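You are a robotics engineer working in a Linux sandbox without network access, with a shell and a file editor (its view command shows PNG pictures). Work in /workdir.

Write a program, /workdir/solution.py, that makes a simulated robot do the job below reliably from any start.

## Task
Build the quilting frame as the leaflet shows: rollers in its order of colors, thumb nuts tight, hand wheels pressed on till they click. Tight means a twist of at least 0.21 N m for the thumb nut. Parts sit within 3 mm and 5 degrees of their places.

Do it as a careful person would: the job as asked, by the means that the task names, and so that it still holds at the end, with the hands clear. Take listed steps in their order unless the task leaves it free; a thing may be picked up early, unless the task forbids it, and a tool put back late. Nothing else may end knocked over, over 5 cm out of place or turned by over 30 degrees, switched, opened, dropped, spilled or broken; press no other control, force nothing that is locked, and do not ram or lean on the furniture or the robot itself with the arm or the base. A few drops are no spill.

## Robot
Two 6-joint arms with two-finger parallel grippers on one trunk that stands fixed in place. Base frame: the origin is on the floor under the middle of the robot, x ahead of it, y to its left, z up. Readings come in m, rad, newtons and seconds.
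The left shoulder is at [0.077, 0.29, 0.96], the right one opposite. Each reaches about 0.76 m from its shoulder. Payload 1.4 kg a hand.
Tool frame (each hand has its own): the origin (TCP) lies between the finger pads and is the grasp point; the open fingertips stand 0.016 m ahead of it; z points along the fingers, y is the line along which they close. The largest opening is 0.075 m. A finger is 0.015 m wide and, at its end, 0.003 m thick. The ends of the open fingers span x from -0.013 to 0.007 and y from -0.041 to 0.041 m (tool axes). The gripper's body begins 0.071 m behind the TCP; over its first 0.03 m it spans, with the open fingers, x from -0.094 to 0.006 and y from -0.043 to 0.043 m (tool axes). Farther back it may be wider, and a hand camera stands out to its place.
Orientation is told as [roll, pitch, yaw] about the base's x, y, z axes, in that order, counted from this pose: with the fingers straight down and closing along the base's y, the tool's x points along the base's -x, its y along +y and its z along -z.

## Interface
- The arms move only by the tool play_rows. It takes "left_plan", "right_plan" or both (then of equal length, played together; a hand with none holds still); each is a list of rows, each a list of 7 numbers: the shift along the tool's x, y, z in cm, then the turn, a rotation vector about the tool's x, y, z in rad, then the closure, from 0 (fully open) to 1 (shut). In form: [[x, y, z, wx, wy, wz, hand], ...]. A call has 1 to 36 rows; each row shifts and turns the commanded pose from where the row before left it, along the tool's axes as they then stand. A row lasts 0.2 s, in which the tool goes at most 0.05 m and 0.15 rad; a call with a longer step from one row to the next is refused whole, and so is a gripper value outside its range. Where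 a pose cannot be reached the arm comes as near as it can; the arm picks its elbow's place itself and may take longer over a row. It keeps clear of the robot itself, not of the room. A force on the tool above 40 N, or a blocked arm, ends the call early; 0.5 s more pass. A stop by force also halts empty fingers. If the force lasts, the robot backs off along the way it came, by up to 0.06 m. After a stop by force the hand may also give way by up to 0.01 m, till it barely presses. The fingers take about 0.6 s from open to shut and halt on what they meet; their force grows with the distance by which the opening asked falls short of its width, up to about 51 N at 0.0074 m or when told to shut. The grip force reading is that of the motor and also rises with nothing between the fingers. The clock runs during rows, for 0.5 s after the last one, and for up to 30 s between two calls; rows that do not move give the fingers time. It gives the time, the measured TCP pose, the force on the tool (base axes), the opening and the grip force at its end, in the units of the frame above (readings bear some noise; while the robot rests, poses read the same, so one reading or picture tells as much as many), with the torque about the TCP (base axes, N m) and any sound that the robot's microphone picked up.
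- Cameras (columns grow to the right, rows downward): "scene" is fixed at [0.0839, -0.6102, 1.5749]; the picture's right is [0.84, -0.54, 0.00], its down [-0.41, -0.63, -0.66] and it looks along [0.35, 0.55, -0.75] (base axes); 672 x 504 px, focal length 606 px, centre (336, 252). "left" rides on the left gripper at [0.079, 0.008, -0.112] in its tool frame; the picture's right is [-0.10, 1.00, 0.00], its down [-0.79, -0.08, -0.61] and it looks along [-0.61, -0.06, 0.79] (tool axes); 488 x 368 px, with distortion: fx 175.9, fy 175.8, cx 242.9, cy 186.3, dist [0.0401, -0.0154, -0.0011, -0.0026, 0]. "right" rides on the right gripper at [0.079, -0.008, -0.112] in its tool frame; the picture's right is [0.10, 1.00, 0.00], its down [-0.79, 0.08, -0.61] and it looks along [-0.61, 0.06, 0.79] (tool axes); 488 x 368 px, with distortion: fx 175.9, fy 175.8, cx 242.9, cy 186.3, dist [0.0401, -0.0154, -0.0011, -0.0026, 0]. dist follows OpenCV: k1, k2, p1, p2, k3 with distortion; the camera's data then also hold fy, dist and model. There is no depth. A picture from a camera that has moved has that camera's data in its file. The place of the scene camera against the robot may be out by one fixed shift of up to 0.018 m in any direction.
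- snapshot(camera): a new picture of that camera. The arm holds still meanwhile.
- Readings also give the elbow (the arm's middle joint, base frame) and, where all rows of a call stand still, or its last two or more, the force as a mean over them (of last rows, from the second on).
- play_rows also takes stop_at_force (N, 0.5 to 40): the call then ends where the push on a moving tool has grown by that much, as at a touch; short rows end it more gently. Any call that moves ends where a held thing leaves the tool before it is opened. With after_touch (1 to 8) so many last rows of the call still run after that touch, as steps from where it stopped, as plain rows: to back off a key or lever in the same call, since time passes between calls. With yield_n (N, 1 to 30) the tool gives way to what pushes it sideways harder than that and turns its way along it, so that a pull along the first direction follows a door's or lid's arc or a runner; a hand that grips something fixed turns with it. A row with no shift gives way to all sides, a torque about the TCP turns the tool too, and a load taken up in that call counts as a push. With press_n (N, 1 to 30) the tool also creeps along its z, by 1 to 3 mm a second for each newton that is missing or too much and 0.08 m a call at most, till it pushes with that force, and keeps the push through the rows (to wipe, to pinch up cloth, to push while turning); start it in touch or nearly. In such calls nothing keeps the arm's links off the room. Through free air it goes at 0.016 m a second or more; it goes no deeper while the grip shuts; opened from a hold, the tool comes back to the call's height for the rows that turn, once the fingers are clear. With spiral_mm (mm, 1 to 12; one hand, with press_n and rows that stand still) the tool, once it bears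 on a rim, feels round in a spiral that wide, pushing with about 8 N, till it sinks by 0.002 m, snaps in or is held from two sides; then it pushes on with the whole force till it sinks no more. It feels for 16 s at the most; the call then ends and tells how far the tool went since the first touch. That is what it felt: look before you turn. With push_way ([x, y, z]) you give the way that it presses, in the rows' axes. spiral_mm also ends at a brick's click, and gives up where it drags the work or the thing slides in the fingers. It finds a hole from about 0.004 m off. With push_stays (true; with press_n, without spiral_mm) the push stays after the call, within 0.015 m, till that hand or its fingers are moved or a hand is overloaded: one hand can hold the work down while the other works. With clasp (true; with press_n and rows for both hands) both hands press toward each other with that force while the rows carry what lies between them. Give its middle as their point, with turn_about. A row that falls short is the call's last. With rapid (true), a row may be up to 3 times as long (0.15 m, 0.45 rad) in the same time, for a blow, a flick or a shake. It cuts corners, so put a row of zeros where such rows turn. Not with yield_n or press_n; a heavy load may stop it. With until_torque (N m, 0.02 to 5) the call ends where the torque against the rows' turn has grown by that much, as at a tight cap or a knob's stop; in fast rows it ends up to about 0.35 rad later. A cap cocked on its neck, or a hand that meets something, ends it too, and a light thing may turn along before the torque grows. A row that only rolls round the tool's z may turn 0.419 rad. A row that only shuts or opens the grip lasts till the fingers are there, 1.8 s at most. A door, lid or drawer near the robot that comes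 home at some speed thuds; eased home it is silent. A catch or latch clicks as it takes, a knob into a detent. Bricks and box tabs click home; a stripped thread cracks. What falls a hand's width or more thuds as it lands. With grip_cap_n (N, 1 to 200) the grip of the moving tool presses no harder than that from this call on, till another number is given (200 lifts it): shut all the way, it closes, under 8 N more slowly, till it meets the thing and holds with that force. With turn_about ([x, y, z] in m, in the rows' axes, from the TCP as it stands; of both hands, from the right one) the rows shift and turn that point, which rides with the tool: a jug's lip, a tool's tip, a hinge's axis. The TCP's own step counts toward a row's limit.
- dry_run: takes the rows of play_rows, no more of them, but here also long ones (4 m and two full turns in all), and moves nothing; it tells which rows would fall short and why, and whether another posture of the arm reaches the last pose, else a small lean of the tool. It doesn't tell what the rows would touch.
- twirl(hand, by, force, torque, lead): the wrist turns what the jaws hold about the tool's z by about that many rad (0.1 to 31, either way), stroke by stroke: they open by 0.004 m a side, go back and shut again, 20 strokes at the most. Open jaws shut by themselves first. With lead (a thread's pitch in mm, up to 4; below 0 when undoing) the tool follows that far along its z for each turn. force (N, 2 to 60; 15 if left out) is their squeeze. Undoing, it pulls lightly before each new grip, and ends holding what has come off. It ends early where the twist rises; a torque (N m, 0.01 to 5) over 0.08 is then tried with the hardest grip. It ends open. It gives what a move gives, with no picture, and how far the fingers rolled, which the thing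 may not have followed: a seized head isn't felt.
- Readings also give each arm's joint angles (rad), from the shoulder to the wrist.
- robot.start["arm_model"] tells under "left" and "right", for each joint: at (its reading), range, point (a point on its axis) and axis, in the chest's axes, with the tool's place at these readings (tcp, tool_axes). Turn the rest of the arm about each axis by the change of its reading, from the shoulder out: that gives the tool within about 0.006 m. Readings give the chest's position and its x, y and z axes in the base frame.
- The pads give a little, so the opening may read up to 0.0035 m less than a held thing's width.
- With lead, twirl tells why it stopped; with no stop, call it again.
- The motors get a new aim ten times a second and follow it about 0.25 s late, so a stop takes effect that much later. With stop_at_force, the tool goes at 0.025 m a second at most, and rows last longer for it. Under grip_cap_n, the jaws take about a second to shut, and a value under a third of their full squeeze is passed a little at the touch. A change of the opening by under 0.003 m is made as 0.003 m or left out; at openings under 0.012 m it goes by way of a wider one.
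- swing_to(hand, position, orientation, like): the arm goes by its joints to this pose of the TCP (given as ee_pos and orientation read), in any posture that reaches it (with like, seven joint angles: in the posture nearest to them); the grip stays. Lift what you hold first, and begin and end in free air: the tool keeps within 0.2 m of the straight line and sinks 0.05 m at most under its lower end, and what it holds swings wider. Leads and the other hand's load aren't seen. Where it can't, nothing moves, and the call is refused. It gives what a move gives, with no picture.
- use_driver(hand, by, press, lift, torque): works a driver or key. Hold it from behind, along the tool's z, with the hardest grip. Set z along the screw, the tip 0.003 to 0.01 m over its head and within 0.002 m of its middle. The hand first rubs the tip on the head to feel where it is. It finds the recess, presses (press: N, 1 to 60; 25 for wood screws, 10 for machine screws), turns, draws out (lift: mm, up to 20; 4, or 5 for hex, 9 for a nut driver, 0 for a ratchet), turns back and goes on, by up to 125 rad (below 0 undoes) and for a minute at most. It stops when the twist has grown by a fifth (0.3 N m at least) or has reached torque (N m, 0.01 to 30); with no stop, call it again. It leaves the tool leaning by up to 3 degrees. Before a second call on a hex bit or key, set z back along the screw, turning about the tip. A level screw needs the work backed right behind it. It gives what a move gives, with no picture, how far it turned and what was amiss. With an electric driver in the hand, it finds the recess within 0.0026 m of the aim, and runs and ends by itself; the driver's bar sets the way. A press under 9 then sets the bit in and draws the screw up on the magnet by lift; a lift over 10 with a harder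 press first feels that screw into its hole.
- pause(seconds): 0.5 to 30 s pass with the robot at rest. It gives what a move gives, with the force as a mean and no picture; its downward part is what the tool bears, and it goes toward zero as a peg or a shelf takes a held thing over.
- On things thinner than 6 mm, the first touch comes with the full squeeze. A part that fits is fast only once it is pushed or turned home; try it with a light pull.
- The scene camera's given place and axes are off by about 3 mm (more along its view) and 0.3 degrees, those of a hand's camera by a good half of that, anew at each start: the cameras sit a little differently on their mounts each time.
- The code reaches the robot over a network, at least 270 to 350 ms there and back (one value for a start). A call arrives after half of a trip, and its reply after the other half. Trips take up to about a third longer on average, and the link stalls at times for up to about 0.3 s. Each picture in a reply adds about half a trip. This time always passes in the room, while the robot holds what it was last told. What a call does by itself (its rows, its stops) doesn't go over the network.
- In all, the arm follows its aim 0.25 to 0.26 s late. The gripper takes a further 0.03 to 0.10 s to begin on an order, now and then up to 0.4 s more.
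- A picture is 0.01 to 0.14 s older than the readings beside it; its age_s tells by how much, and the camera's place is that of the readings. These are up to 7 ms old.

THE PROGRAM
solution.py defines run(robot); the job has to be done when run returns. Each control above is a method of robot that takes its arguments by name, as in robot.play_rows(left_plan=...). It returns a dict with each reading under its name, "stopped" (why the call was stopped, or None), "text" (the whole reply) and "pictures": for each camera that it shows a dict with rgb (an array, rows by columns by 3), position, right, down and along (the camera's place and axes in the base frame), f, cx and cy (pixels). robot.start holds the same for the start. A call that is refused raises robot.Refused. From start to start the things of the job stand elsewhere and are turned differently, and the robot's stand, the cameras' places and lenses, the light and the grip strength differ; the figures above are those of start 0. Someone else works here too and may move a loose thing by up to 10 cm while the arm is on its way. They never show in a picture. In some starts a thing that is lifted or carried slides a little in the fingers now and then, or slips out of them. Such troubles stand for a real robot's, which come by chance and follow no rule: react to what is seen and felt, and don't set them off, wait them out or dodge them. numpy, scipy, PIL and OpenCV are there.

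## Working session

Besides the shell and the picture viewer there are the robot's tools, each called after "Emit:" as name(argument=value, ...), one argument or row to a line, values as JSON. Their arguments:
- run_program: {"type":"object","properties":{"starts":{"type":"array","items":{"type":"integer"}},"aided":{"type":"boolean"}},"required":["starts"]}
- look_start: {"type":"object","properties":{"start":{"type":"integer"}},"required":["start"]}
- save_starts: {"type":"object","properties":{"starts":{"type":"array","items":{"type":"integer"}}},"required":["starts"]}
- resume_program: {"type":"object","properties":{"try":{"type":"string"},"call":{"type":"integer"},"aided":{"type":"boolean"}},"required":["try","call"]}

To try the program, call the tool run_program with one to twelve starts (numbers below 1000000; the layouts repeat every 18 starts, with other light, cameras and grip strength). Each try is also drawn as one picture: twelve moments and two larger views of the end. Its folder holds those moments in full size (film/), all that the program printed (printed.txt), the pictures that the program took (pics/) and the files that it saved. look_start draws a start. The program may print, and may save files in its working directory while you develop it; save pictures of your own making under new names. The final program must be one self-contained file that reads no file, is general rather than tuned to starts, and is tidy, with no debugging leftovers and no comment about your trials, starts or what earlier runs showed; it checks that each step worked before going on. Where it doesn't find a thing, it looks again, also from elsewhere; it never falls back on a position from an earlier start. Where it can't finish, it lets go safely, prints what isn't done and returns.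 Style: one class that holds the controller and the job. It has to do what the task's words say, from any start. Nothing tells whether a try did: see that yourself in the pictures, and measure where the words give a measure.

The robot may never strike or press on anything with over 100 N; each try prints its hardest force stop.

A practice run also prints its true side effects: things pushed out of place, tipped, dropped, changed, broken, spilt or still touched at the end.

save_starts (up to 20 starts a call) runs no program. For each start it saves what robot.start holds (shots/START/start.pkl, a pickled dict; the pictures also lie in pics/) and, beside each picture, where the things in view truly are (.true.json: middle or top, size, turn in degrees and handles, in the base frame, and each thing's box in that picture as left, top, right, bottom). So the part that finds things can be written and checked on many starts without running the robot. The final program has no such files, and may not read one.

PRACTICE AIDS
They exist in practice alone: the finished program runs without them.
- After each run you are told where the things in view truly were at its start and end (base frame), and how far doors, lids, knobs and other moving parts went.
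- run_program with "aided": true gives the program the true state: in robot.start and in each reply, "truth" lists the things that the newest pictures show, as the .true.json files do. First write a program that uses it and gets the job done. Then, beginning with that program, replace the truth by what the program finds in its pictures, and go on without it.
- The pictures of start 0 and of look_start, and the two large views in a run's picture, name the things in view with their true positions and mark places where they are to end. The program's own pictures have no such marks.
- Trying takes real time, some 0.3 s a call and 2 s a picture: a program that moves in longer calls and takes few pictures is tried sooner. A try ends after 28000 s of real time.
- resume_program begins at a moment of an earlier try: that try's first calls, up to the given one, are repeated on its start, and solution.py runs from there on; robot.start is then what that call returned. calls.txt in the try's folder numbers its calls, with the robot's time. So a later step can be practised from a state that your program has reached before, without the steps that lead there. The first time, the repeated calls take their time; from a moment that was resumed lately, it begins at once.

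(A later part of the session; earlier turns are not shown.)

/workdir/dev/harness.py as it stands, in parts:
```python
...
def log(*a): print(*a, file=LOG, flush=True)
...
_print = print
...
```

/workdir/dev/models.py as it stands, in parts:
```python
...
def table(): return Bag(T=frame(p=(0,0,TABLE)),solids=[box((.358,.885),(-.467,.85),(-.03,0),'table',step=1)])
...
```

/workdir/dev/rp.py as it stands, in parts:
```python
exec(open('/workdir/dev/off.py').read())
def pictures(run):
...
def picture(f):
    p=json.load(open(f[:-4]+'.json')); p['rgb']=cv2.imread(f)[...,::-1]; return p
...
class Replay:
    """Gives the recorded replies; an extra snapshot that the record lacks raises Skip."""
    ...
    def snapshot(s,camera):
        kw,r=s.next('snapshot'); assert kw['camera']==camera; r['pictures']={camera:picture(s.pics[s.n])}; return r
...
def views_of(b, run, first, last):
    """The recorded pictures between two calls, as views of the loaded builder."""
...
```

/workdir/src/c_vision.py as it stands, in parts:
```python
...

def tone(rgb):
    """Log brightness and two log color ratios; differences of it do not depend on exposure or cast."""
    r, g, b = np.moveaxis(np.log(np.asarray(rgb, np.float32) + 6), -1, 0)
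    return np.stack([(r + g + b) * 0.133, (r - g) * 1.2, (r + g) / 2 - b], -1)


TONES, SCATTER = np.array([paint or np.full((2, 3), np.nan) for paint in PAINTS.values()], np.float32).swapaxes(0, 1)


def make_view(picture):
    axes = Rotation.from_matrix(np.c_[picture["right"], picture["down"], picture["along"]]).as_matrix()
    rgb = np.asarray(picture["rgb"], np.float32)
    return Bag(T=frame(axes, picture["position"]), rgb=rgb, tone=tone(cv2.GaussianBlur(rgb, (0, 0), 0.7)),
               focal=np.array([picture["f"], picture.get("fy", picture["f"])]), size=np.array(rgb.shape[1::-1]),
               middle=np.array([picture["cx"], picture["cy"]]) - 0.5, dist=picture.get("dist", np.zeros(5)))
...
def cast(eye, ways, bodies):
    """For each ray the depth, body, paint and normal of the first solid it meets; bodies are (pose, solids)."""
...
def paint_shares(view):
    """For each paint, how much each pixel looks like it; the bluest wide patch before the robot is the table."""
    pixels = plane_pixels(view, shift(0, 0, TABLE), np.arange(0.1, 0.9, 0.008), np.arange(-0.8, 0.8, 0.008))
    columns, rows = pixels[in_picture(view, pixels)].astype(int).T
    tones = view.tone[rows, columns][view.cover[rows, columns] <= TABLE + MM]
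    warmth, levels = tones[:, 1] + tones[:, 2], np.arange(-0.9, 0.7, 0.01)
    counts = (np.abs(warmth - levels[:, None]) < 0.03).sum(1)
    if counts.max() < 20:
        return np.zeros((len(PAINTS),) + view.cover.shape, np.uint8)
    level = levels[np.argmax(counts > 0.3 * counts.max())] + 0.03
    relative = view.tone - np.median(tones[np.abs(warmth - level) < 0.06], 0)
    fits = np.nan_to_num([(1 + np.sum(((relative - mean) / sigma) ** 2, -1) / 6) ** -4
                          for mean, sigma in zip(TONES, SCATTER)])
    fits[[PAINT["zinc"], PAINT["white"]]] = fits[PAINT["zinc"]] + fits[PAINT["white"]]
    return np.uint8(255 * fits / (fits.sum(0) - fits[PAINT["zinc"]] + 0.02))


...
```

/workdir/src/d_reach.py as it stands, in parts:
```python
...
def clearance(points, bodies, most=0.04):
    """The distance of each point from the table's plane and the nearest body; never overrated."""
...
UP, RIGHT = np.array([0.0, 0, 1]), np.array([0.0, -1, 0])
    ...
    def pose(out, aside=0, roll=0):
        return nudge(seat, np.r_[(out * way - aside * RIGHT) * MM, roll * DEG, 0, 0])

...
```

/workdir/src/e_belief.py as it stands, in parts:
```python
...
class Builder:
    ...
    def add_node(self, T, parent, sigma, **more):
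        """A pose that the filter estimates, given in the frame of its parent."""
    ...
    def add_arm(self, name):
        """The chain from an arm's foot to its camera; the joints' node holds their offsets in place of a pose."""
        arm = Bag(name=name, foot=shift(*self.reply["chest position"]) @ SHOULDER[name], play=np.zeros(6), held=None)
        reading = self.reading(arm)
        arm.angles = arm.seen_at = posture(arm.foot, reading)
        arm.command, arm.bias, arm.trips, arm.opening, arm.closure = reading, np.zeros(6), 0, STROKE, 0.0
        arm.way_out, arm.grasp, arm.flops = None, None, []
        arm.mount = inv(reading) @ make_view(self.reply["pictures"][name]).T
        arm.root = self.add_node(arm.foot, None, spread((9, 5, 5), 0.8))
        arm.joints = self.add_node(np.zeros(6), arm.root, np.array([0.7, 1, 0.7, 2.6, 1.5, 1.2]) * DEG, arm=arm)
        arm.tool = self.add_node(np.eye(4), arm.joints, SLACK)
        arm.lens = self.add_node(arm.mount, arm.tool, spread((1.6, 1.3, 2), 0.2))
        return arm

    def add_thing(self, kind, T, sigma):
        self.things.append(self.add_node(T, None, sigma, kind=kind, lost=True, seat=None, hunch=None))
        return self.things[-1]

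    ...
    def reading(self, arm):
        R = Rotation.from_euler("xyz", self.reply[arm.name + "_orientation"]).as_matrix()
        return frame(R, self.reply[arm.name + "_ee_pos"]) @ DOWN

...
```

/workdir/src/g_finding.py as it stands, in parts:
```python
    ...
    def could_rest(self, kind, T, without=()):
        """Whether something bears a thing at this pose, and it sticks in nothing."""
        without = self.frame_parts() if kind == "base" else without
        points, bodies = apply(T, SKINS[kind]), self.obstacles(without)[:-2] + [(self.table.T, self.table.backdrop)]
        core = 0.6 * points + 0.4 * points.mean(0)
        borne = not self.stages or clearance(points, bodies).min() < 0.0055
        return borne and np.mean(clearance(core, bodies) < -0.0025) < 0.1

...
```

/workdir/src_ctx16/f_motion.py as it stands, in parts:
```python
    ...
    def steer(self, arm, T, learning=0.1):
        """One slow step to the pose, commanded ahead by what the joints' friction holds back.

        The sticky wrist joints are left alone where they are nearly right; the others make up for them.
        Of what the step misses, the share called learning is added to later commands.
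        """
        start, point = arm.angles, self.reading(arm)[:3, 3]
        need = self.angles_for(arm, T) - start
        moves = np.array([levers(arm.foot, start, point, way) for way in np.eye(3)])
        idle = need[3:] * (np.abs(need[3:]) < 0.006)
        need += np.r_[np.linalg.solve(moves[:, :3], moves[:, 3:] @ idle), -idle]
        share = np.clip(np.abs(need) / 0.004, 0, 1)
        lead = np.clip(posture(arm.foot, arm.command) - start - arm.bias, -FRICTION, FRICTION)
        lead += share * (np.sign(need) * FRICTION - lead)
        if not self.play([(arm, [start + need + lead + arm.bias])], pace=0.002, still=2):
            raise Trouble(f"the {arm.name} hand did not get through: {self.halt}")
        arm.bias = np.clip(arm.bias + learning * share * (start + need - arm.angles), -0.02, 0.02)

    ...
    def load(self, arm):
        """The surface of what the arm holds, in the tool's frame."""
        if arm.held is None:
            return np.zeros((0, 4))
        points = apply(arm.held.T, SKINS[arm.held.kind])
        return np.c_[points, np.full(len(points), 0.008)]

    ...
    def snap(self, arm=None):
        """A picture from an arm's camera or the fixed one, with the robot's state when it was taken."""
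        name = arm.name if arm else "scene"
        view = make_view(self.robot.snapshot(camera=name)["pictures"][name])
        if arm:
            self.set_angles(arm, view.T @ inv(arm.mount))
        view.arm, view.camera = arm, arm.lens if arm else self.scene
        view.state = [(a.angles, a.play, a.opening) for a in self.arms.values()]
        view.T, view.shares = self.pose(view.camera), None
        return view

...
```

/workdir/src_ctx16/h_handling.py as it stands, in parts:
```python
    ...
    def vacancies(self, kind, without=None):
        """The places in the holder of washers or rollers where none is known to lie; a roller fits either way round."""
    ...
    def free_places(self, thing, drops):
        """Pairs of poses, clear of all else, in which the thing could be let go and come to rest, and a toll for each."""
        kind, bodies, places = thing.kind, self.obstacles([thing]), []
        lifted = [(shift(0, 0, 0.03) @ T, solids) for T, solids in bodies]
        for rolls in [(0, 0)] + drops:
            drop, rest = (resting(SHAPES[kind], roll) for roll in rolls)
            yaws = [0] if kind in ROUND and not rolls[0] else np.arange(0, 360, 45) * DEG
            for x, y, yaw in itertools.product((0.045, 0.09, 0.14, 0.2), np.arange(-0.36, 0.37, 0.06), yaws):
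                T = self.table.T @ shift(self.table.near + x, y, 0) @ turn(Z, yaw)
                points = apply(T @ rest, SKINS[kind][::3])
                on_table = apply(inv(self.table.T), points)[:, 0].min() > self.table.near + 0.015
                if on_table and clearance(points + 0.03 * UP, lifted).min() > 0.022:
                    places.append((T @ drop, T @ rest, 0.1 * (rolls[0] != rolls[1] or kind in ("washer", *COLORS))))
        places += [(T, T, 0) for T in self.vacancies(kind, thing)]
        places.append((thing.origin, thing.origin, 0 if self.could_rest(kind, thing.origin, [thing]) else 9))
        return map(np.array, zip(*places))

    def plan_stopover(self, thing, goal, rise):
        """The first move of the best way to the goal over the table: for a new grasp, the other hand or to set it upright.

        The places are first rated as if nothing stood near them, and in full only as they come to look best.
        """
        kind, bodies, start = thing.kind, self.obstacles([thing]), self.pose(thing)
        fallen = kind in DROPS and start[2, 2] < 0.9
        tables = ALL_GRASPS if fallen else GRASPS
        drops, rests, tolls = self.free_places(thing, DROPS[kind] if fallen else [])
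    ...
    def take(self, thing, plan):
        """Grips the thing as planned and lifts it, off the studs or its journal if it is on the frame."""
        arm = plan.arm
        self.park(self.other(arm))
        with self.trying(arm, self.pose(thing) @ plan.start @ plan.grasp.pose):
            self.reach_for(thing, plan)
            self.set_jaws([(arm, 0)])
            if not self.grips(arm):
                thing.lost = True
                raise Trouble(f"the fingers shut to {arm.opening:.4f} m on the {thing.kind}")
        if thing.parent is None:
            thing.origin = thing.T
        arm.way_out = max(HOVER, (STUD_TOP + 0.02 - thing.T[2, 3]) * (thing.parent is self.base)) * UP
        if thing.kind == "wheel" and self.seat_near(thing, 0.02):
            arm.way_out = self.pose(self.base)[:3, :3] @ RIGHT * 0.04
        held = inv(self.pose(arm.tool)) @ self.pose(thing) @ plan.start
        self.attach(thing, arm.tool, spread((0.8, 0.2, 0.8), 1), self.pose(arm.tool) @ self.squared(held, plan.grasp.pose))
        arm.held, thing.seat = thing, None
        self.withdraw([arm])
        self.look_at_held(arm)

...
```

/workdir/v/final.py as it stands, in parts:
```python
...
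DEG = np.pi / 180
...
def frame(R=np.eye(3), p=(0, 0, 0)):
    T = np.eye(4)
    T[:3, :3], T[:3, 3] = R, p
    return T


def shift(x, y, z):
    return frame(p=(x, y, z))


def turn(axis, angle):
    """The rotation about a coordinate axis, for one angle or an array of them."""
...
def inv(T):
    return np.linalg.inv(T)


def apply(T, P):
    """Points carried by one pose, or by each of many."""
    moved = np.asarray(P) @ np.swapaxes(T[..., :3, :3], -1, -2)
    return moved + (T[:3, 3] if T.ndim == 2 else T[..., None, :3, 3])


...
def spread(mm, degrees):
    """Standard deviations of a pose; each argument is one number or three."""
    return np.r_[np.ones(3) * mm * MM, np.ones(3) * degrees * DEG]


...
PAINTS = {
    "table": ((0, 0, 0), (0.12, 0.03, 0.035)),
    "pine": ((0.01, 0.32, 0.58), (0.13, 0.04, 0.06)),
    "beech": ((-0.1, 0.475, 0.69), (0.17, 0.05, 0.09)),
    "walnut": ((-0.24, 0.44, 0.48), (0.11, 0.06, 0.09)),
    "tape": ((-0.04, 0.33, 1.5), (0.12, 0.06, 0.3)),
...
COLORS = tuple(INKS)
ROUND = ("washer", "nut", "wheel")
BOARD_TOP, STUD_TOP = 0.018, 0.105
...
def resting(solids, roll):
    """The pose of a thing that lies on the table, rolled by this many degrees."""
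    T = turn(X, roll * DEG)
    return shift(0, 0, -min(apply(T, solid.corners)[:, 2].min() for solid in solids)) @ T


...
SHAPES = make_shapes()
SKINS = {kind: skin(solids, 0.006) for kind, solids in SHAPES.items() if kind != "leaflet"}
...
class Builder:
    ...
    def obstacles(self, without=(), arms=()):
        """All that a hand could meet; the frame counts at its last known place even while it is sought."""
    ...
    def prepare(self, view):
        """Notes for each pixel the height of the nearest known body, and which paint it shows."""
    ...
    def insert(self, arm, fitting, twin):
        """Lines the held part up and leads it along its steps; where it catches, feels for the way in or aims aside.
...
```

View /workdir/v/a.png

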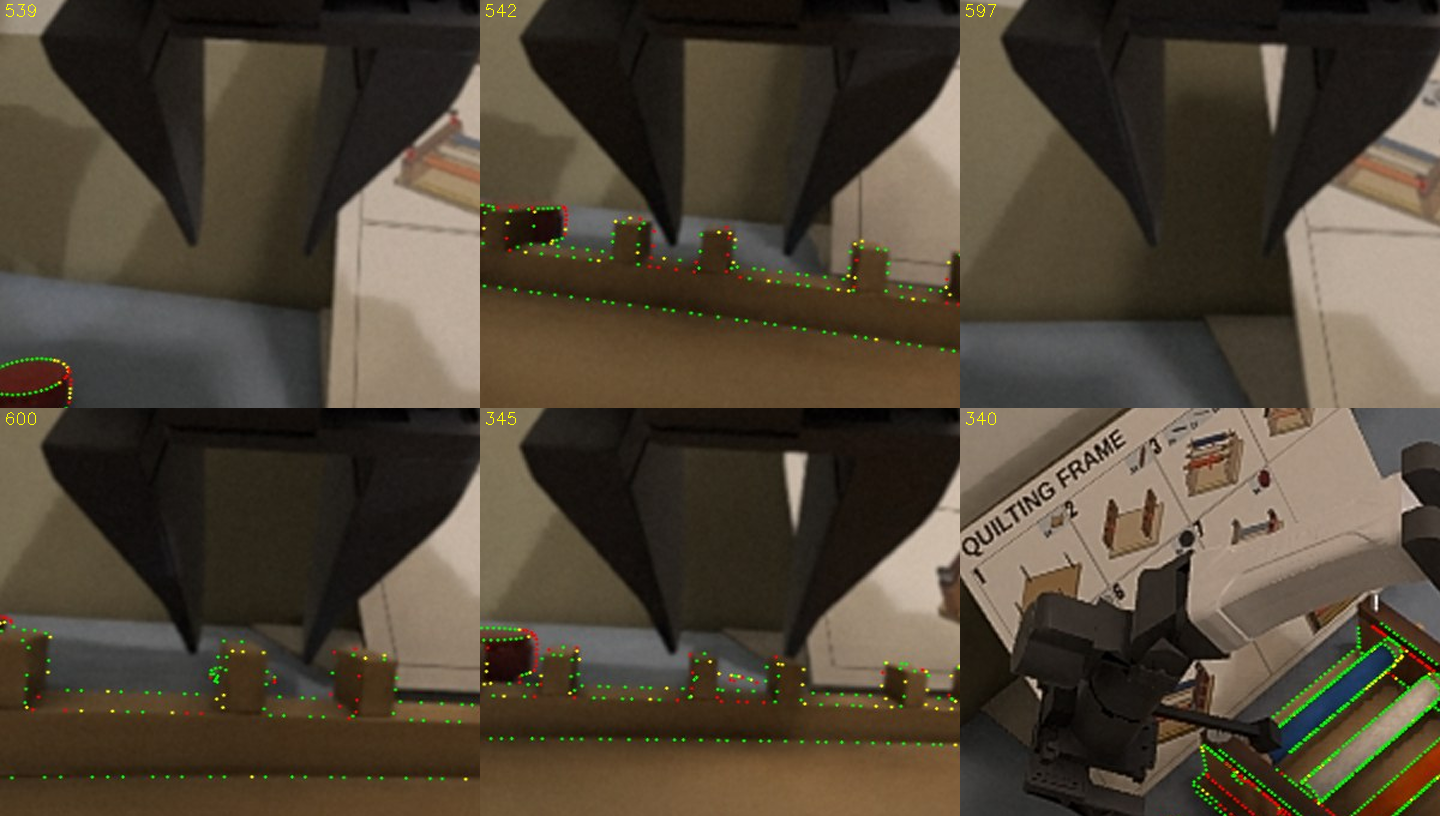

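```bash
cd /workdir; cp -r src src_ctx17
cat dev/harness.py; grep -n "TONES\|make_view\|\.origin\|SCATTER" src/*.py | cut -c1-170; sed -n 95,176p src/b_shapes.py
```

```text
# ================= dev harness
import pickle, time, json, os, sys
np.set_printoptions(precision=3, suppress=True, linewidth=200, legacy="1.25")
U = np.array([1e3]*3+[180/np.pi]*3)
LOG = open('log.txt', 'w')
def log(*a): print(*a, file=LOG, flush=True)
KIND = {'frame base':'base','side cheek':'cheek','cap rail':'rail','washer':'washer','hand wheel':'wheel','thumb nut':'nut'}
def true_pose(t):
    k = KIND.get(t['name'], t['name'].split()[0]); c = t['centre']
    T = shift(c[0], c[1], t['foot_top_z'][0]) @ turn(Z, (t['yaw']+90)*DEG)
    if k in COLORS: T = shift(*c) @ turn(Z, (t['yaw']+90)*DEG) @ shift(.0065, 0, 0)
    return k, T
class Proxy:
    def __init__(s, r, n=0): s.r = r; s.n = n; s.start = r.start; s.Refused = r.Refused; s.truth = r.start.get('truth'); s.rec = []
    def __getattr__(s, name):
        f = getattr(s.r, name)
        def call(**kw):
            s.n += 1; r = f(**kw)
            if r.get('truth'): s.truth = r['truth']
            s.rec.append((s.n, name, kw, {k: v for k, v in r.items() if k != 'pictures'}))
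            extra = {k: v for k, v in r.items() if 'sound' in k or 'heard' in k}
            if r.get('stopped') or extra: log('   !!', s.n, name, r.get('stopped'), extra)
            return r
        return call
class Dev(Builder):
    save_views = True
    def __getstate__(s): return {k: v for k, v in vars(s).items() if k not in ('robot', 'fetch', 'loose')}
    def say(s, *a): log(f'[{s.robot.n} t={s.reply.get("t",0):.0f} w={time.time()-T0:.0f}]', *a)
    def checkpoint(s, name):
        s.say('CHECKPOINT', name); st = s.__getstate__(); st.pop('views', 0); st['reply'] = {k: v for k, v in s.reply.items() if k != 'pictures'}
        pickle.dump((s.robot.n, st), open(f'ck_{name}.pkl', 'wb'))
    def note(s, r):
        super().note(r)
        if s.robot.rec: s.robot.rec[-1][3]['plant'] = {n: (posture(a.foot, a.command), a.angles, levers(a.foot, a.angles, s.reading(a)[:3,3], np.array(r[n+'_ft_force']), np.array(r[n+'_wrist_torque']))) for n, a in s.arms.items()}
    def find_again(s, t):
        s.checkpoint('lost%d' % s.robot.n); super().find_again(t); s.say('FIND', t.kind, 'lost' if t.lost else (t.T[:3,3], t.T[2,:3]), ['%.2f/%.2f' % (o.match, o.merit) for o in s.offers[:4]]); s.compare(t)
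    def close_up(s, f): s.say('CLOSEUP'); super().close_up(f); s.say('CLOSED'); s.compare(s.base)
    def slide_frame(s, T):
        s.say('SLIDE', (T[:2,3], round(heading(T)/DEG)), sorted([round(m, 2) for m, _ in getattr(s, 'options', [])])[-1:]); super().slide_frame(T); s.compare(s.base)
    def set_down(s, arm, T, R): s.say('SETDOWN', T[:3,3], T[2,:3], R[2,:3]); super().set_down(arm, T, R)
    def drag(s, t):
        s.say('DRAG', t.kind, s.pose(t)[:3,3]); s.checkpoint('drag%d' % s.robot.n); s.compare(t); r = super().drag(t); s.say('DRAGGED', r, s.pose(t)[:3,3]); s.compare(t); return r
    def pull(s, t, p):
        s.say('PULL', s.pose(t)[:3,3], p.arm.name, 'stroke', p.stroke, 'tilt %.0f' % (np.arccos(-p.tool[2,2])/DEG)); super().pull(t, p); s.say('PULLED', s.pose(t)[:3,3], '%.2f' % t.match)
    def plan_strokes(s, seat, bodies=None):
        p = super().plan_strokes(seat, bodies)
        if sys._getframe(1).f_code.co_name != 'tighten': return p
        s.say('STROKES', p.arm.name, 'span %.0f tilt %.0f' % ((p.begin-p.end)/DEG, np.arccos(-p.grasp.pose[2,2])/DEG)); return p
    def stroke(s, nut, plan, drag):
        s.compare(s.base); return super().stroke(nut, plan, drag)
    def feel_in(s, arm, way):
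        super().feel_in(arm, way); s.say('FEEL', (inv(s.pose(s.base)) @ s.pose(arm.held))[:3,3]*1e3, [v for k, v in s.reply.items() if 'first touch' in k])
    def install(s, f):
        super().install(f); s.checkpoint('k%d' % sum(g.done for st in s.stages for g in st))
    def survey(s):
        super().survey(); s.say('lost', [t.kind for t in s.things if t.lost]); s.checkpoint('survey')
    def put(s, f):
        s.say('PUT', f.kind, f.seat[:3,3]); super().put(f); s.say('SEATED', f.kind, 'out %.1f match %.2f shown %.0f paint %.2f' % (s.seated[0]*1e3, *s.seated[1:])); s.compare(f.thing)
    def snap(s, arm=None):
        v = super().snap(arm); v.n = s.robot.n; v.truth = s.robot.truth; return v
    def absorb(s, view, *a):
        A = s.pose(view.camera); held = [(a.held, a.held.T) for a in s.arms.values() if a.held]
        super().absorb(view, *a)
        s.say('look', view.n, view.arm.name if view.arm else 'scene', 'jump', gap(view.T, A)*U, ' '.join('%s%.0f/%.0f' % (t.kind[:2], t.match*10, t.shown) for t in s.things if not t.lost and t.shown > 3),
              *['held moved %s' % (gap(t.T, T)*U) for t, T in held])
        if s.save_views:
            k = 2; im = cv2.resize(view.rgb[..., ::-1].astype(np.uint8), None, fx=k, fy=k, interpolation=cv2.INTER_CUBIC)
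            for e, r in view.edges:
                for p, x in zip((e.pixels+.5)*k-.5, np.abs(r)):
                    if abs(p).max() < 5000: cv2.circle(im, tuple(np.rint(p*8).astype(int)), 6, (0,255,0) if x < .5 else (0,255,255) if x < 1 else (0,0,255), -1, cv2.LINE_AA, 3)
            cv2.imwrite(f'o{view.n:04d}.jpg', im[::-1, ::-1] if view.arm else im, [1, 88])
    def steer(s, arm, T, **o):
        r = super().steer(arm, T, **o)
        s.say('  steer', arm.name[0], 'err', (gap(s.pose(arm.tool), T)*U).round(1), 'F', s.reply[arm.name+'_ft_force'], 'z %.1f' % ((s.pose(arm.tool)[2,3]-TABLE)*1e3))
        return r
    def take(s, thing, plan):
        s.say('TAKE', thing.kind, s.pose(thing)[:3,3], plan.arm.name, 'merit %.2f' % plan.merit, plan.grasp.pose[:3,3]*1e3, 'w %.0f tilt %.0f' % (plan.grasp.width*1e3, np.arccos(-(s.pose(thing) @ plan.start @ plan.grasp.pose)[2,2])/DEG))
        super().take(thing, plan); s.compare(thing)
    def release(s, arm, *a):
        t = arm.held; s.compare(t); super().release(arm, *a)
    def set_jaws(s, openings, **o):
        super().set_jaws(openings, **o)
        s.say('  jaws', [(a.name[0], round(w, 4), a.opening, s.reply[a.name+'_gripper_force']) for a, w in openings])
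    def compare(s, thing):
        c = [true_pose(t) + (t,) for t in s.robot.truth or []]; c = [x for x in c if x[0] == thing.kind]
        if c:
            P = s.pose(thing); _, T, t = min(c, key=lambda x: norm(x[1][:3,3]-P[:3,3]))
            s.say('  truth', thing.kind, 'belief-true', ((P[:3,3]-T[:3,3])*1e3).round(1), 'yaw %.1f' % (heading(P)/DEG), *[v for k, v in t.items() if k not in ('box','size','name')])
T0 = time.time()
_print = print
def print(*a, **k):
    if 'file' in k: return _print(*a, **k)
    log('PRINT', *a); _print(*a)
def upgrade(b):
    if len(b.stages) != 6: b.stages = make_stages([f.kind for f in b.stages[1]])
    for st, new in zip(b.stages, make_stages([f.kind for f in b.stages[1]])):
        for f, g in zip(st, new): vars(f).update({k: v for k, v in vars(g).items() if k not in ('thing', 'done')})
    for a in b.arms.values(): vars(a).setdefault('grasp', None); vars(a).setdefault('flops', [])
    for t in b.things: vars(t).setdefault('origin', t.T); vars(t).setdefault('hunch', None)
    vars(b).setdefault('halt', ''); b.table.fence[0].paint = PAINT['robot']
def begin(robot, ck=None):
    if ck:
        n, st = pickle.load(open(ck, 'rb')); b = Dev.__new__(Dev); vars(b).update(st); b.robot = Proxy(robot, n)
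        for a in b.arms.values(): vars(a).setdefault('trips', 5); vars(a).setdefault('way_out', None); vars(b).setdefault('heard', '')
        vars(b.table).setdefault('backdrop', [box((b.table.near, b.table.near + 0.5), both(1), (-0.03, 0), 'table'), b.table.fence[-1]]); upgrade(b)
        return b
    return Dev(Proxy(robot))
def run(robot):
    import traceback
    def miss(f):
        st = pickle.load(open(f, 'rb'))[1]; s = robot.start
        if 'left_ee_pos' in s: return sum(norm(np.subtract(s[n + '_ee_pos'], st['reply'][n + '_ee_pos'])) for n in ARMS)
        return min([norm((links(a.foot, a.angles)[-1] @ a.mount)[:3, 3] - s['pictures'][n]['position']) for n, a in st['arms'].items() if n in s['pictures']] + [0.002])
    ck = min(CK, key=miss) if CK else None; log('CK', ck)
    b = begin(robot, ck)
    try: script(b)
    except Exception: log(traceback.format_exc()); print(traceback.format_exc()[-500:])
    finally: pickle.dump(b.robot.rec, open('rec.pkl', 'wb'))
src/c_vision.py:9:TONES, SCATTER = np.array([paint or np.full((2, 3), np.nan) for paint in PAINTS.values()], np.float32).swapaxes(0, 1)
src/c_vision.py:12:def make_view(picture):
src/c_vision.py:114:    change = TONES[paint[2]] - TONES[paint[1]]
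src/c_vision.py:205:                          for mean, sigma in zip(TONES, SCATTER)])
src/e_belief.py:25:        self.scene = self.add_node(make_view(robot.start["pictures"]["scene"]).T, None, spread(11, 0.3))
src/e_belief.py:47:        arm.mount = inv(reading) @ make_view(self.reply["pictures"][name]).T
src/e_belief.py:160:        own, other = ((tones - TONES[paints]) * (0.5, 1, 1) for paints in (paint, behind))
src/f_motion.py:181:        view = make_view(self.robot.snapshot(camera=name)["pictures"][name])
src/g_finding.py:160:                    thing.lost, thing.origin, thing.hunch = False, offer.T, None
src/h_handling.py:70:        places.append((thing.origin, thing.origin, 0 if self.could_rest(kind, thing.origin, [thing]) else 9))
src/h_handling.py:169:            thing.origin = thing.T
        points.append(a + u[:, None] / n * (b - a) + (n - v[:, None]) / n * (c - a))
    points = np.vstack(points)
    corners = np.vstack([solid.corners for solid in solids if len(solid.corners) < 20] + [np.zeros((0, 3))])
    return np.vstack([corners, points[np.unique(np.rint(points / step), axis=0, return_index=True)[1]]])


def make_shapes():
    """The solids of each kind of thing. Long things lie along x; a roller's origin is on its axis."""
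    stud = [(BOARD_TOP, 0.0029), (STUD_TOP - 0.0025, 0.0029), (STUD_TOP - 0.0006, 0.0022), (STUD_TOP + 0.0004, 0.0006)]
    teeth = np.r_[-0.108, np.ravel([both(0.0066, x) for x in NOTCHES]), 0.108].reshape(-1, 2)
    sill = CHEEK_HEIGHT - NOTCH_DEPTH
    axle = turn(Y, 90 * DEG)
    shapes = {
        "base": [box(both(0.1124), both(0.1248), (0.005, BOARD_TOP), "pine"),
                 box((-0.1067, -0.0907), both(0.08), (BOARD_TOP, BOARD_TOP + 0.2 * MM), "tape")]
        + [lathe(stud, "steel", shift(x, y, 0), rims=()) for x in both(STUD_X) for y in both(STUD_Y)],
        "cheek": [box(both(0.108), both(0.01), (0, sill), "beech")]
        + [box(x, both(0.01), (sill, CHEEK_HEIGHT), "beech") for x in teeth]
        + [spot(0.0038, x, CHEEK_HEIGHT) for x in both(STUD_X)],
        "rail": [box(both(0.108), both(0.01), (0, RAIL_HEIGHT), "walnut")]
        + [spot(0.0038, x, RAIL_HEIGHT) for x in both(STUD_X)],
        "washer": [rod(0, WASHER_HEIGHT, 0.011, "zinc"), spot(0.0035, 0, WASHER_HEIGHT, "unknown")],
        "nut": [rod(0, HUB, 0.008, "black"), rod(HUB, NUT_HEIGHT, 0.0133, "black"),
                spot(0.0031, 0, NUT_HEIGHT), spot(0.0031, 0, 0)],
        "wheel": [rod(0, HUB, 0.011, "red"), lathe([(HUB, 0.0158), (0.0155, 0.0158), (WHEEL_HEIGHT, 0.0146)], "red"),
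                  spot(0.0063, 0, 0, "unknown")],
        "cradle": [box(both(0.115), both(0.075), (0, PLATE_TOP), "pine")]
        + [box(both(0.005, x), both(0.075), (PLATE_TOP, 0.014), "pine") for x in both(0.1)]
        + [box(both(0.005, x), both(0.003, y), (0.014, 0.023), "pine")
           for x in both(0.1) for middle in SLOTS for y in both(0.01, middle)],
        "strip": [box(both(0.105), both(0.022), (0, PLATE_TOP), "pine"),
                  box(both(0.1), both(0.0025), (PLATE_TOP, RIB_TOP), "pine")],
        "leaflet": [box((0, 0.001), both(LEAFLET_WIDTH / 2), (0.003, LEAFLET_LENGTH), "white", turn(Y, LEAFLET_LEAN))],
    }
    for color in COLORS:
        shapes[color] = [rod(LONG_END, SHORT_END, JOURNAL, "pine", axle), rod(-0.0888, 0.0888, 0.0115, "pine", axle),
                         rod(-0.0797, 0.0797, 0.0125, color, axle)]
    return shapes


def make_finger(side):
    """One finger with its slide, its pad in the plane y = 0."""
    tip = [(x, y, 0.016) for x in (-0.006, 0.007) for y in (0, 0.003)]
    knuckle = [(-0.026, 0, -0.017), (-0.02, 0.004, -0.017), (0.007, 0, -0.017), (0.007, 0.007, -0.017)]
    root = [(-0.094, 0, -0.06), (0.008, 0, -0.06), (0.009, 0.026, -0.058), (-0.094, 0.024, -0.06)]
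    slide = list(itertools.product((-0.094, 0.005), (-0.02, 0.024), (-0.075, -0.06)))
    return [hull(np.array(part) * (1, side, 1), "robot") for part in (tip + knuckle, knuckle + root, slide)]


def resting(solids, roll):
    """The pose of a thing that lies on the table, rolled by this many degrees."""
    T = turn(X, roll * DEG)
    return shift(0, 0, -min(apply(T, solid.corners)[:, 2].min() for solid in solids)) @ T


ROLLS = {"cheek": (0, 90), "rail": (0, 90), "nut": (0, 48.5, 90, 180), "wheel": (0, 53, 90, 180)}
SHAPES = make_shapes()
SKINS = {kind: skin(solids, 0.006) for kind, solids in SHAPES.items() if kind != "leaflet"}
SIZES = {kind: max(norm(solid.corners[:, :2]).max() for solid in solids) for kind, solids in SHAPES.items()}
MARKS = {kind: solids[:1] for kind, solids in SHAPES.items()}
MARKS.update({color: SHAPES[color][2:] for color in COLORS}, base=SHAPES["base"][:2],
             nut=SHAPES["nut"][1:2], wheel=SHAPES["wheel"][1:2],
             leaflet=[box((0.004, 0.03), both(LEAFLET_WIDTH / 2), (0.006, 0.01), "white")])
ROUGH = {kind: spread((4, 4, 4), 2 if size > 0.05 else 10) for kind, size in SIZES.items()}
ROUGH["leaflet"] = spread(22, 1.5)
LIES = {kind: [resting(solids, roll) for roll in ROLLS.get(kind, (0,))] for kind, solids in SHAPES.items()}
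LIES.update(base=[np.eye(4)], leaflet=[np.eye(4)])
RESTS = {kind: [shift(0, 0, CRADLE_AXIS)] * (kind in COLORS) + [shift(0, 0, RIB_TOP)] * (kind == "washer") + poses
         for kind, poses in LIES.items()}
FINGERS = {side: make_finger(side) for side in (-1, 1)}
PALM = [box((-0.094, 0.006), both(0.043), (-0.088, -0.071), "robot"),
        rod(-0.2, -0.088, 0.03, "robot", shift(-0.044, 0, 0))]
LENS = [box(both(0.013), both(0.013, 0), (-0.026, 0), "robot", shift(0.079, 0, -0.112) @ turn(Y, -38 * DEG)),
        box((-0.02, 0.085), both(0.008), (-0.13, -0.117), "robot")]
TRUNK = [box((-0.2, 0.12), both(0.17), (0, 0.92), "robot")]
LIMBS = {1: [box(both(0.04), both(0.04), (-0.04, UPPER_ARM + 0.04), "robot")],
         2: [box((-0.04, 0.06), both(0.045), (-0.04, 0.09), "robot"),
             box((0.03, 0.28), both(0.035), (0.025, 0.095), "robot")],
         3: [box((-0.033, 0.09), both(0.032), (-0.106, -0.04), "robot"),
             box(both(0.033), both(0.035), (-0.04, 0.033), "robot")]}
```

```bash
cd /workdir; python3 - <<'E'
import sys; sys.path.insert(0,'dev'); from ed import *
sub('src/c_vision.py',
('''def tone(rgb):
    """Log brightness and two log color ratios; differences of it do not depend on exposure or cast."""
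    r, g, b = np.moveaxis(np.log(np.asarray(rgb, np.float32) + 6), -1, 0)
    return np.stack([(r + g + b) * 0.133, (r - g) * 1.2, (r + g) / 2 - b], -1)


TONES, SCATTER = np.array([paint or np.full((2, 3), np.nan) for paint in PAINTS.values()], np.float32).swapaxes(0, 1)


def make_view(picture):
    axes = Rotation.from_matrix(np.c_[picture["right"], picture["down"], picture["along"]]).as_matrix()
    rgb = np.asarray(picture["rgb"], np.float32)
    return Bag(T=frame(axes, picture["position"]), rgb=rgb, tone=tone(cv2.GaussianBlur(rgb, (0, 0), 0.7)),
''','''# A tone is a log brightness and two log color ratios; differences of tones do not depend on exposure or cast.
TONE_AXES = np.float32([(0.133, 1.2, 0.5), (0.133, -1.2, 0.5), (0.133, 0, -1)])
TONES, SCATTER = np.array([paint or np.full((2, 3), np.nan) for paint in PAINTS.values()], np.float32).swapaxes(0, 1)


def camera_pose(picture):
    axes = Rotation.from_matrix(np.c_[picture["right"], picture["down"], picture["along"]]).as_matrix()
    return frame(axes, picture["position"])


def usual_color(picture):
    return np.median(picture["rgb"], (0, 1)).astype(np.float32)


def make_view(picture, usual):
    """A picture in tones against its camera's usual color; a channel that the camera overloads is replaced by another."""
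    rgb, overloaded = np.asarray(picture["rgb"], np.float32), usual > 200
    axes = np.eye(3, dtype=np.float32)[:, np.where(overloaded, np.argmax(usual * ~overloaded), range(3))] @ TONE_AXES
    tone = np.log((cv2.GaussianBlur(rgb, (0, 0), 0.7) + 6) / (usual + 6)) @ axes
    return Bag(T=camera_pose(picture), rgb=rgb, tone=tone, paints=TONES @ np.linalg.inv(TONE_AXES) @ axes,
'''),
('change = TONES[paint[2]] - TONES[paint[1]]','change = view.paints[paint[2]] - view.paints[paint[1]]'),
('zip(TONES, SCATTER)','zip(view.paints, SCATTER)'),
('np.arange(-0.9, 0.7, 0.01)','np.arange(-1.2, 0.3, 0.01)'),
('''    relative = view.tone''','''    view.level = level  # DEV
    relative = view.tone'''))
sub('src/e_belief.py',
('''        self.scene = self.add_node(make_view(robot.start["pictures"]["scene"]).T, None, spread(11, 0.3))
''','''        picture = robot.start["pictures"]["scene"]
        self.scene = self.add_node(camera_pose(picture), None, spread(11, 0.3), usual=usual_color(picture))
'''),
('''        reading = self.reading(arm)
        arm.angles = arm.seen_at''','''        reading, picture = self.reading(arm), self.reply["pictures"][name]
        arm.angles = arm.seen_at'''),
('make_view(self.reply["pictures"][name]).T','camera_pose(picture)'),
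('spread((1.6, 1.3, 2), 0.2))','spread((1.6, 1.3, 2), 0.2), usual=usual_color(picture))'),
('(tones - TONES[paints])','(tones - view.paints[paints])'),
('lost=True, seat=None, hunch=None))','lost=True, seat=None, hunch=None, haunts=[]))'))
sub('src/f_motion.py',
('''        name = arm.name if arm else "scene"
        view = make_view(self.robot.snapshot(camera=name)["pictures"][name])
''','''        name, camera = (arm.name, arm.lens) if arm else ("scene", self.scene)
        view = make_view(self.robot.snapshot(camera=name)["pictures"][name], camera.usual)
'''),
('view.arm, view.camera = arm, arm.lens if arm else self.scene','view.arm, view.camera = arm, camera'),
('np.linalg.solve(moves[:, :3], moves[:, 3:] @ idle), -idle]','np.linalg.lstsq(moves[:, :3], moves[:, 3:] @ idle, 0.04)[0], -idle]'))
sub('dev/harness.py',
("def upgrade(b):\n","""def upgrade(b, run=None):
    for name, node in [('scene', b.scene)] + [(n, a.lens) for n, a in b.arms.items()]:
        if not hasattr(node, 'usual'): node.usual = usual_color({'rgb': cv2.imread(f'{run}/pics/000_{name}.png')[..., ::-1]}) if run and os.path.exists(f'{run}/pics/000_{name}.png') else np.float32([95, 86, 72])
    for t in b.things: vars(t).setdefault('haunts', [vars(t).get('origin', t.T)]); vars(t).setdefault('sought', False)
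"""),
("b.table.fence[-1]]); upgrade(b)","b.table.fence[-1]]); upgrade(b, os.path.dirname(ck))"))
sub('dev/off.py',("upgrade(b)","upgrade(b,os.path.dirname(ck))"))
E
grep -n "tone(\|make_view\|TONES" dev/*.py | cut -c1-120 | head; cat dev/mk.sh; cat dev/sall.sh; cat dev/surveys.txt
cat > dev/q65.py <<'E'
exec(open('/workdir/dev/rp.py').read())
for run in sys.argv[1:]:
    b = load(f'runs/{run}/ck_survey.pkl'); r = Replay(run, 0)
    scenes = [n for n in sorted(r.pics) if r.by[n][2]['camera'] == 'scene']
    views = views_of(b, run, 1, scenes[1]); out = []
    for v in views: b.prepare(v); out.append('%s%.2f' % (v.arm.name[0] if v.arm else 's', getattr(v, 'level', 9)))
    _print(run, *out, flush=True)
E
python3 dev/q65.py $(ls runs | grep "^03[45]_")
```

```text
dev/lib.py:43:    v=make_view(p);b.reply=r
dev/lib.py:54:    for v in getattr(b,'V',[]): v.rgb=v.rgb.astype(np.float32);v.tone=tone(cv2.GaussianBlur(v.rgb,(0,0),.7
dev/q2.py:8:    p['rgb']=np.array(Image.open(f).convert('RGB')); v=make_view(p); v.T=b.pose(b.scene)
dev/q22.py:13:        v=make_view(picture(pics[n])); v.arm,v.camera=arm,arm.lens if arm else b.scene; v.state=[(a.angles
dev/q23.py:8:    v=make_view(picture(pics[n])); v.arm,v.camera=arm,arm.lens if arm else b.scene; v.state=[(x.angles,x.pl
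dev/q3.py:8:        p['rgb']=np.array(Image.open(f).convert('RGB')); v=make_view(p); v.T=b.pose(b.scene)
dev/q3.py:13:print(TONES[[PAINT[c] for c in COLORS]]-TONES[PAINT['white']])
dev/sv.py:22:        T=make_view(st['pictures'][n]).T@inv(a.mount)@inv(DOWN); st[n+'_ee_pos']=T[:3,3]; st[n+'_orientatio
dev/t1.py:7:    c,p,r,_=S[i];v=make_view(p);B=[]
dev/t4.py:4:    s=pickle.load(open(f'shots/{st}/start.pkl','rb'));v=make_view(s['pictures']['scene'])
#!/bin/bash
# mk.sh script.py [checkpoint ...]  -> solution.py (dev build); the checkpoint is picked by the robot's time
cd /workdir; cat src/[a-y]_*.py dev/harness.py $1 > solution.py; shift
python3 - "$@" <<P
import pickle,numpy,sys
cks={}
for f in sys.argv[1:]:
    n,st=pickle.load(open(f,'rb')); print(f,'call',n); cks['/workdir/'+f]=(st['reply']['t'],list(st['reply']['left_ee_pos']))
open('solution.py','a').write('CK=%r\n'%cks)
P
python3 -m py_compile solution.py
#!/bin/bash
# sall.sh out : survey regression over all recorded surveys
cd /workdir; export OMP_NUM_THREADS=1 OPENBLAS_NUM_THREADS=1
python3 dev/q59.py $(sed -n 1~2p dev/surveys.txt) > $1.1 2>&1 &
python3 dev/q59.py $(sed -n 2~2p dev/surveys.txt) > $1.2 2>&1
wait; cat $1.1 $1.2  > $1; rm $1.1 $1.2
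027_start51
028_start54
028_start57
028_start59
028_start61
028_start64
029_start75
029_start76
029_start78
029_start79
029_start82
030_start86
030_start88
030_start94
030_start96
032_start97
034_start112
034_start115
034_start118
034_start124
034_start109 s-0.29 r-0.67 r-0.64 r-0.64 l-0.55 l-0.55 l-0.57 s-0.31
034_start110 s-0.48 r-0.65 r-0.61 r-0.61 l-0.59 l-0.60 l-0.60 s-0.48
034_start112 s-0.34 r-0.62 r-0.60 r-0.59 l-0.59 l-0.59 l-0.60 s-0.34
034_start113 s-0.41 r-0.62 r-0.59 r-0.59 l-0.58 l-0.59 l-0.59 s-0.41
034_start114 s-0.50 r-0.59 r-0.57 r-0.57 l-0.56 l-0.56 l-0.56 s-0.50
034_start115 s-0.44 r-0.65 r-0.61 r-0.61 l-0.60 l-0.60 l-0.61 s-0.45
034_start118 s-0.41 r-0.67 r-0.61 r-0.61 l-0.62 l-0.63 l-0.65 s-0.41
034_start119 s-0.54 r-0.55 r-0.54 r-0.54 r-0.53 r-0.53 r-0.53 s-0.54
034_start121 s-0.39 r-0.63 r-0.61 r-0.61 l-0.60 l-0.60 l-0.60 s-0.39
034_start122 s-0.30 r-0.64 r-0.61 r-0.61 l-0.60 l-0.61 l-0.63 s-0.31
034_start124 s-0.50 r-0.62 r-0.59 r-0.58 l-0.58 l-0.57 l-0.57 s-0.50
034_start125 s-0.51 r-0.62 r-0.60 r-0.60 l-0.54 l-0.54 l-0.54 s-0.51
035_start126 s-0.39 r-0.65 r-0.61 r-0.61 l-0.60 l-0.61 l-0.63 s-0.40
035_start127 s-0.50 r-0.57 r-0.56 r-0.56 l-0.58 l-0.58 l-0.58 s-0.50
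035_start128 s-0.40 r-0.60 r-0.56 r-0.55 l-0.54 l-0.56 l-0.57 s-0.40
035_start129 s-0.36 r-0.59 r-0.55 r-0.55 l-0.56 l-0.57 l-0.58 s-0.36
035_start130 s-0.44 r-0.58 r-0.55 r-0.55 l-0.55 l-0.55 l-0.55 s-0.44
035_start131 s-0.49 r-0.66 r-0.63 r-0.63 l-0.60 l-0.60 l-0.60 s-0.49
035_start132 s-0.37 r-0.63 r-0.60 r-0.59 l-0.34 l-0.34 l-0.33 s-0.37
035_start133 s-0.42 r-0.63 r-0.60 r-0.60 l-0.55 l-0.56 l-0.56 s-0.41
035_start134 s-0.46 r-0.64 r-0.60 r-0.59 l-0.61 l-0.62 l-0.64 s-0.46
035_start135 s-0.42 r-0.65 r-0.60 r-0.60 l-0.58 l-0.59 l-0.60 s-0.42
035_start136 s-0.34 r-0.66 r-0.63 r-0.62 l-0.55 l-0.56 l-0.56 s-0.35
035_start137 s-0.37 r-0.62 r-0.58 r-0.57 r-0.57 r-0.58 r-0.59 s-0.38
```

```bash
cd /workdir; python3 - <<'E'
import sys; sys.path.insert(0,'dev'); from ed import *
sub('src/c_vision.py',('np.arange(-1.2, 0.3, 0.01)','np.arange(-1, 0.05, 0.01)'),("    view.level = level  # DEV\n",""))
sub('src/g_finding.py',('thing.lost, thing.origin, thing.hunch = False, offer.T, None','thing.lost, thing.hunch = False, None'))
sub('src/h_handling.py',
('''        if thing.parent is None:
            thing.origin = thing.T
''','''        if thing.parent is None:
            thing.haunts.append(thing.T)
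'''),
('''        """Pairs of poses, clear of all else, in which the thing could be let go and come to rest, and a toll for each."""
        kind, bodies, places = thing.kind, self.obstacles([thing]), []
        lifted = [(shift(0, 0, 0.03) @ T, solids) for T, solids in bodies]
        for rolls in [(0, 0)] + drops:
            drop, rest = (resting(SHAPES[kind], roll) for roll in rolls)
            yaws = [0] if kind in ROUND and not rolls[0] else np.arange(0, 360, 45) * DEG
            for x, y, yaw in itertools.product((0.045, 0.09, 0.14, 0.2), np.arange(-0.36, 0.37, 0.06), yaws):
                T = self.table.T @ shift(self.table.near + x, y, 0) @ turn(Z, yaw)
                points = apply(T @ rest, SKINS[kind][::3])
                on_table = apply(inv(self.table.T), points)[:, 0].min() > self.table.near + 0.015
                if on_table and clearance(points + 0.03 * UP, lifted).min() > 0.022:
                    places.append((T @ drop, T @ rest, 0.1 * (rolls[0] != rolls[1] or kind in ("washer", *COLORS))))
        places += [(T, T, 0) for T in self.vacancies(kind, thing)]
        places.append((thing.origin, thing.origin, 0 if self.could_rest(kind, thing.origin, [thing]) else 9))
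        return map(np.array, zip(*places))
''','''        """Pairs of poses, clear of all else, in which the thing could be let go and come to rest, and a toll for each.

        They lie on the table, in the thing's holder, where it has lain before and, for a cheek, on the base's board.
        """
        kind, places = thing.kind, [(self.pose(thing), self.pose(thing), 9)]
        lifted = [(shift(0, 0, 0.03) @ T, solids[2:] if solids is SHAPES["base"] and kind == "cheek" else solids)
                  for T, solids in self.obstacles([thing])]
        board = self.pose(self.base) @ shift(0, 0, BOARD_TOP)
        for rolls in [(0, 0)] + drops:
            drop, rest = (resting(SHAPES[kind], roll) for roll in rolls)
            yaws = [0] if kind in ROUND and not rolls[0] else np.arange(0, 360, 45) * DEG
            spots = [self.table.T @ shift(self.table.near + x, y, 0) @ turn(Z, yaw)
                     for x, y, yaw in itertools.product((0.045, 0.09, 0.14, 0.2), np.arange(-0.36, 0.37, 0.06), yaws)]
            if kind == "cheek":
                spots += [board @ shift(x, y, 0) @ turn(Z, yaw) for x, y in BOARD_SPOTS for yaw in yaws]
            for T in spots:
                points = apply(T @ rest, SKINS[kind][::3])
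                on_table = apply(inv(self.table.T), points)[:, 0].min() > self.table.near + 0.015
                if on_table and clearance(points + 0.03 * UP, lifted).min() > 0.022:
                    places.append((T @ drop, T @ rest, 0.1 * (rolls[0] != rolls[1] or kind in ("washer", *COLORS))))
        places += [(T, T, 0) for T in self.vacancies(kind, thing)]
        places += [(T, T, 0) for T in thing.haunts if self.could_rest(kind, T, [thing])]
        return map(np.array, zip(*places))
'''))
E
grep -n "STUDS = " src/d_reach.py
```

```text
165:STUDS = list(itertools.product((STUD_X, -STUD_X), (STUD_Y, -STUD_Y)))
```

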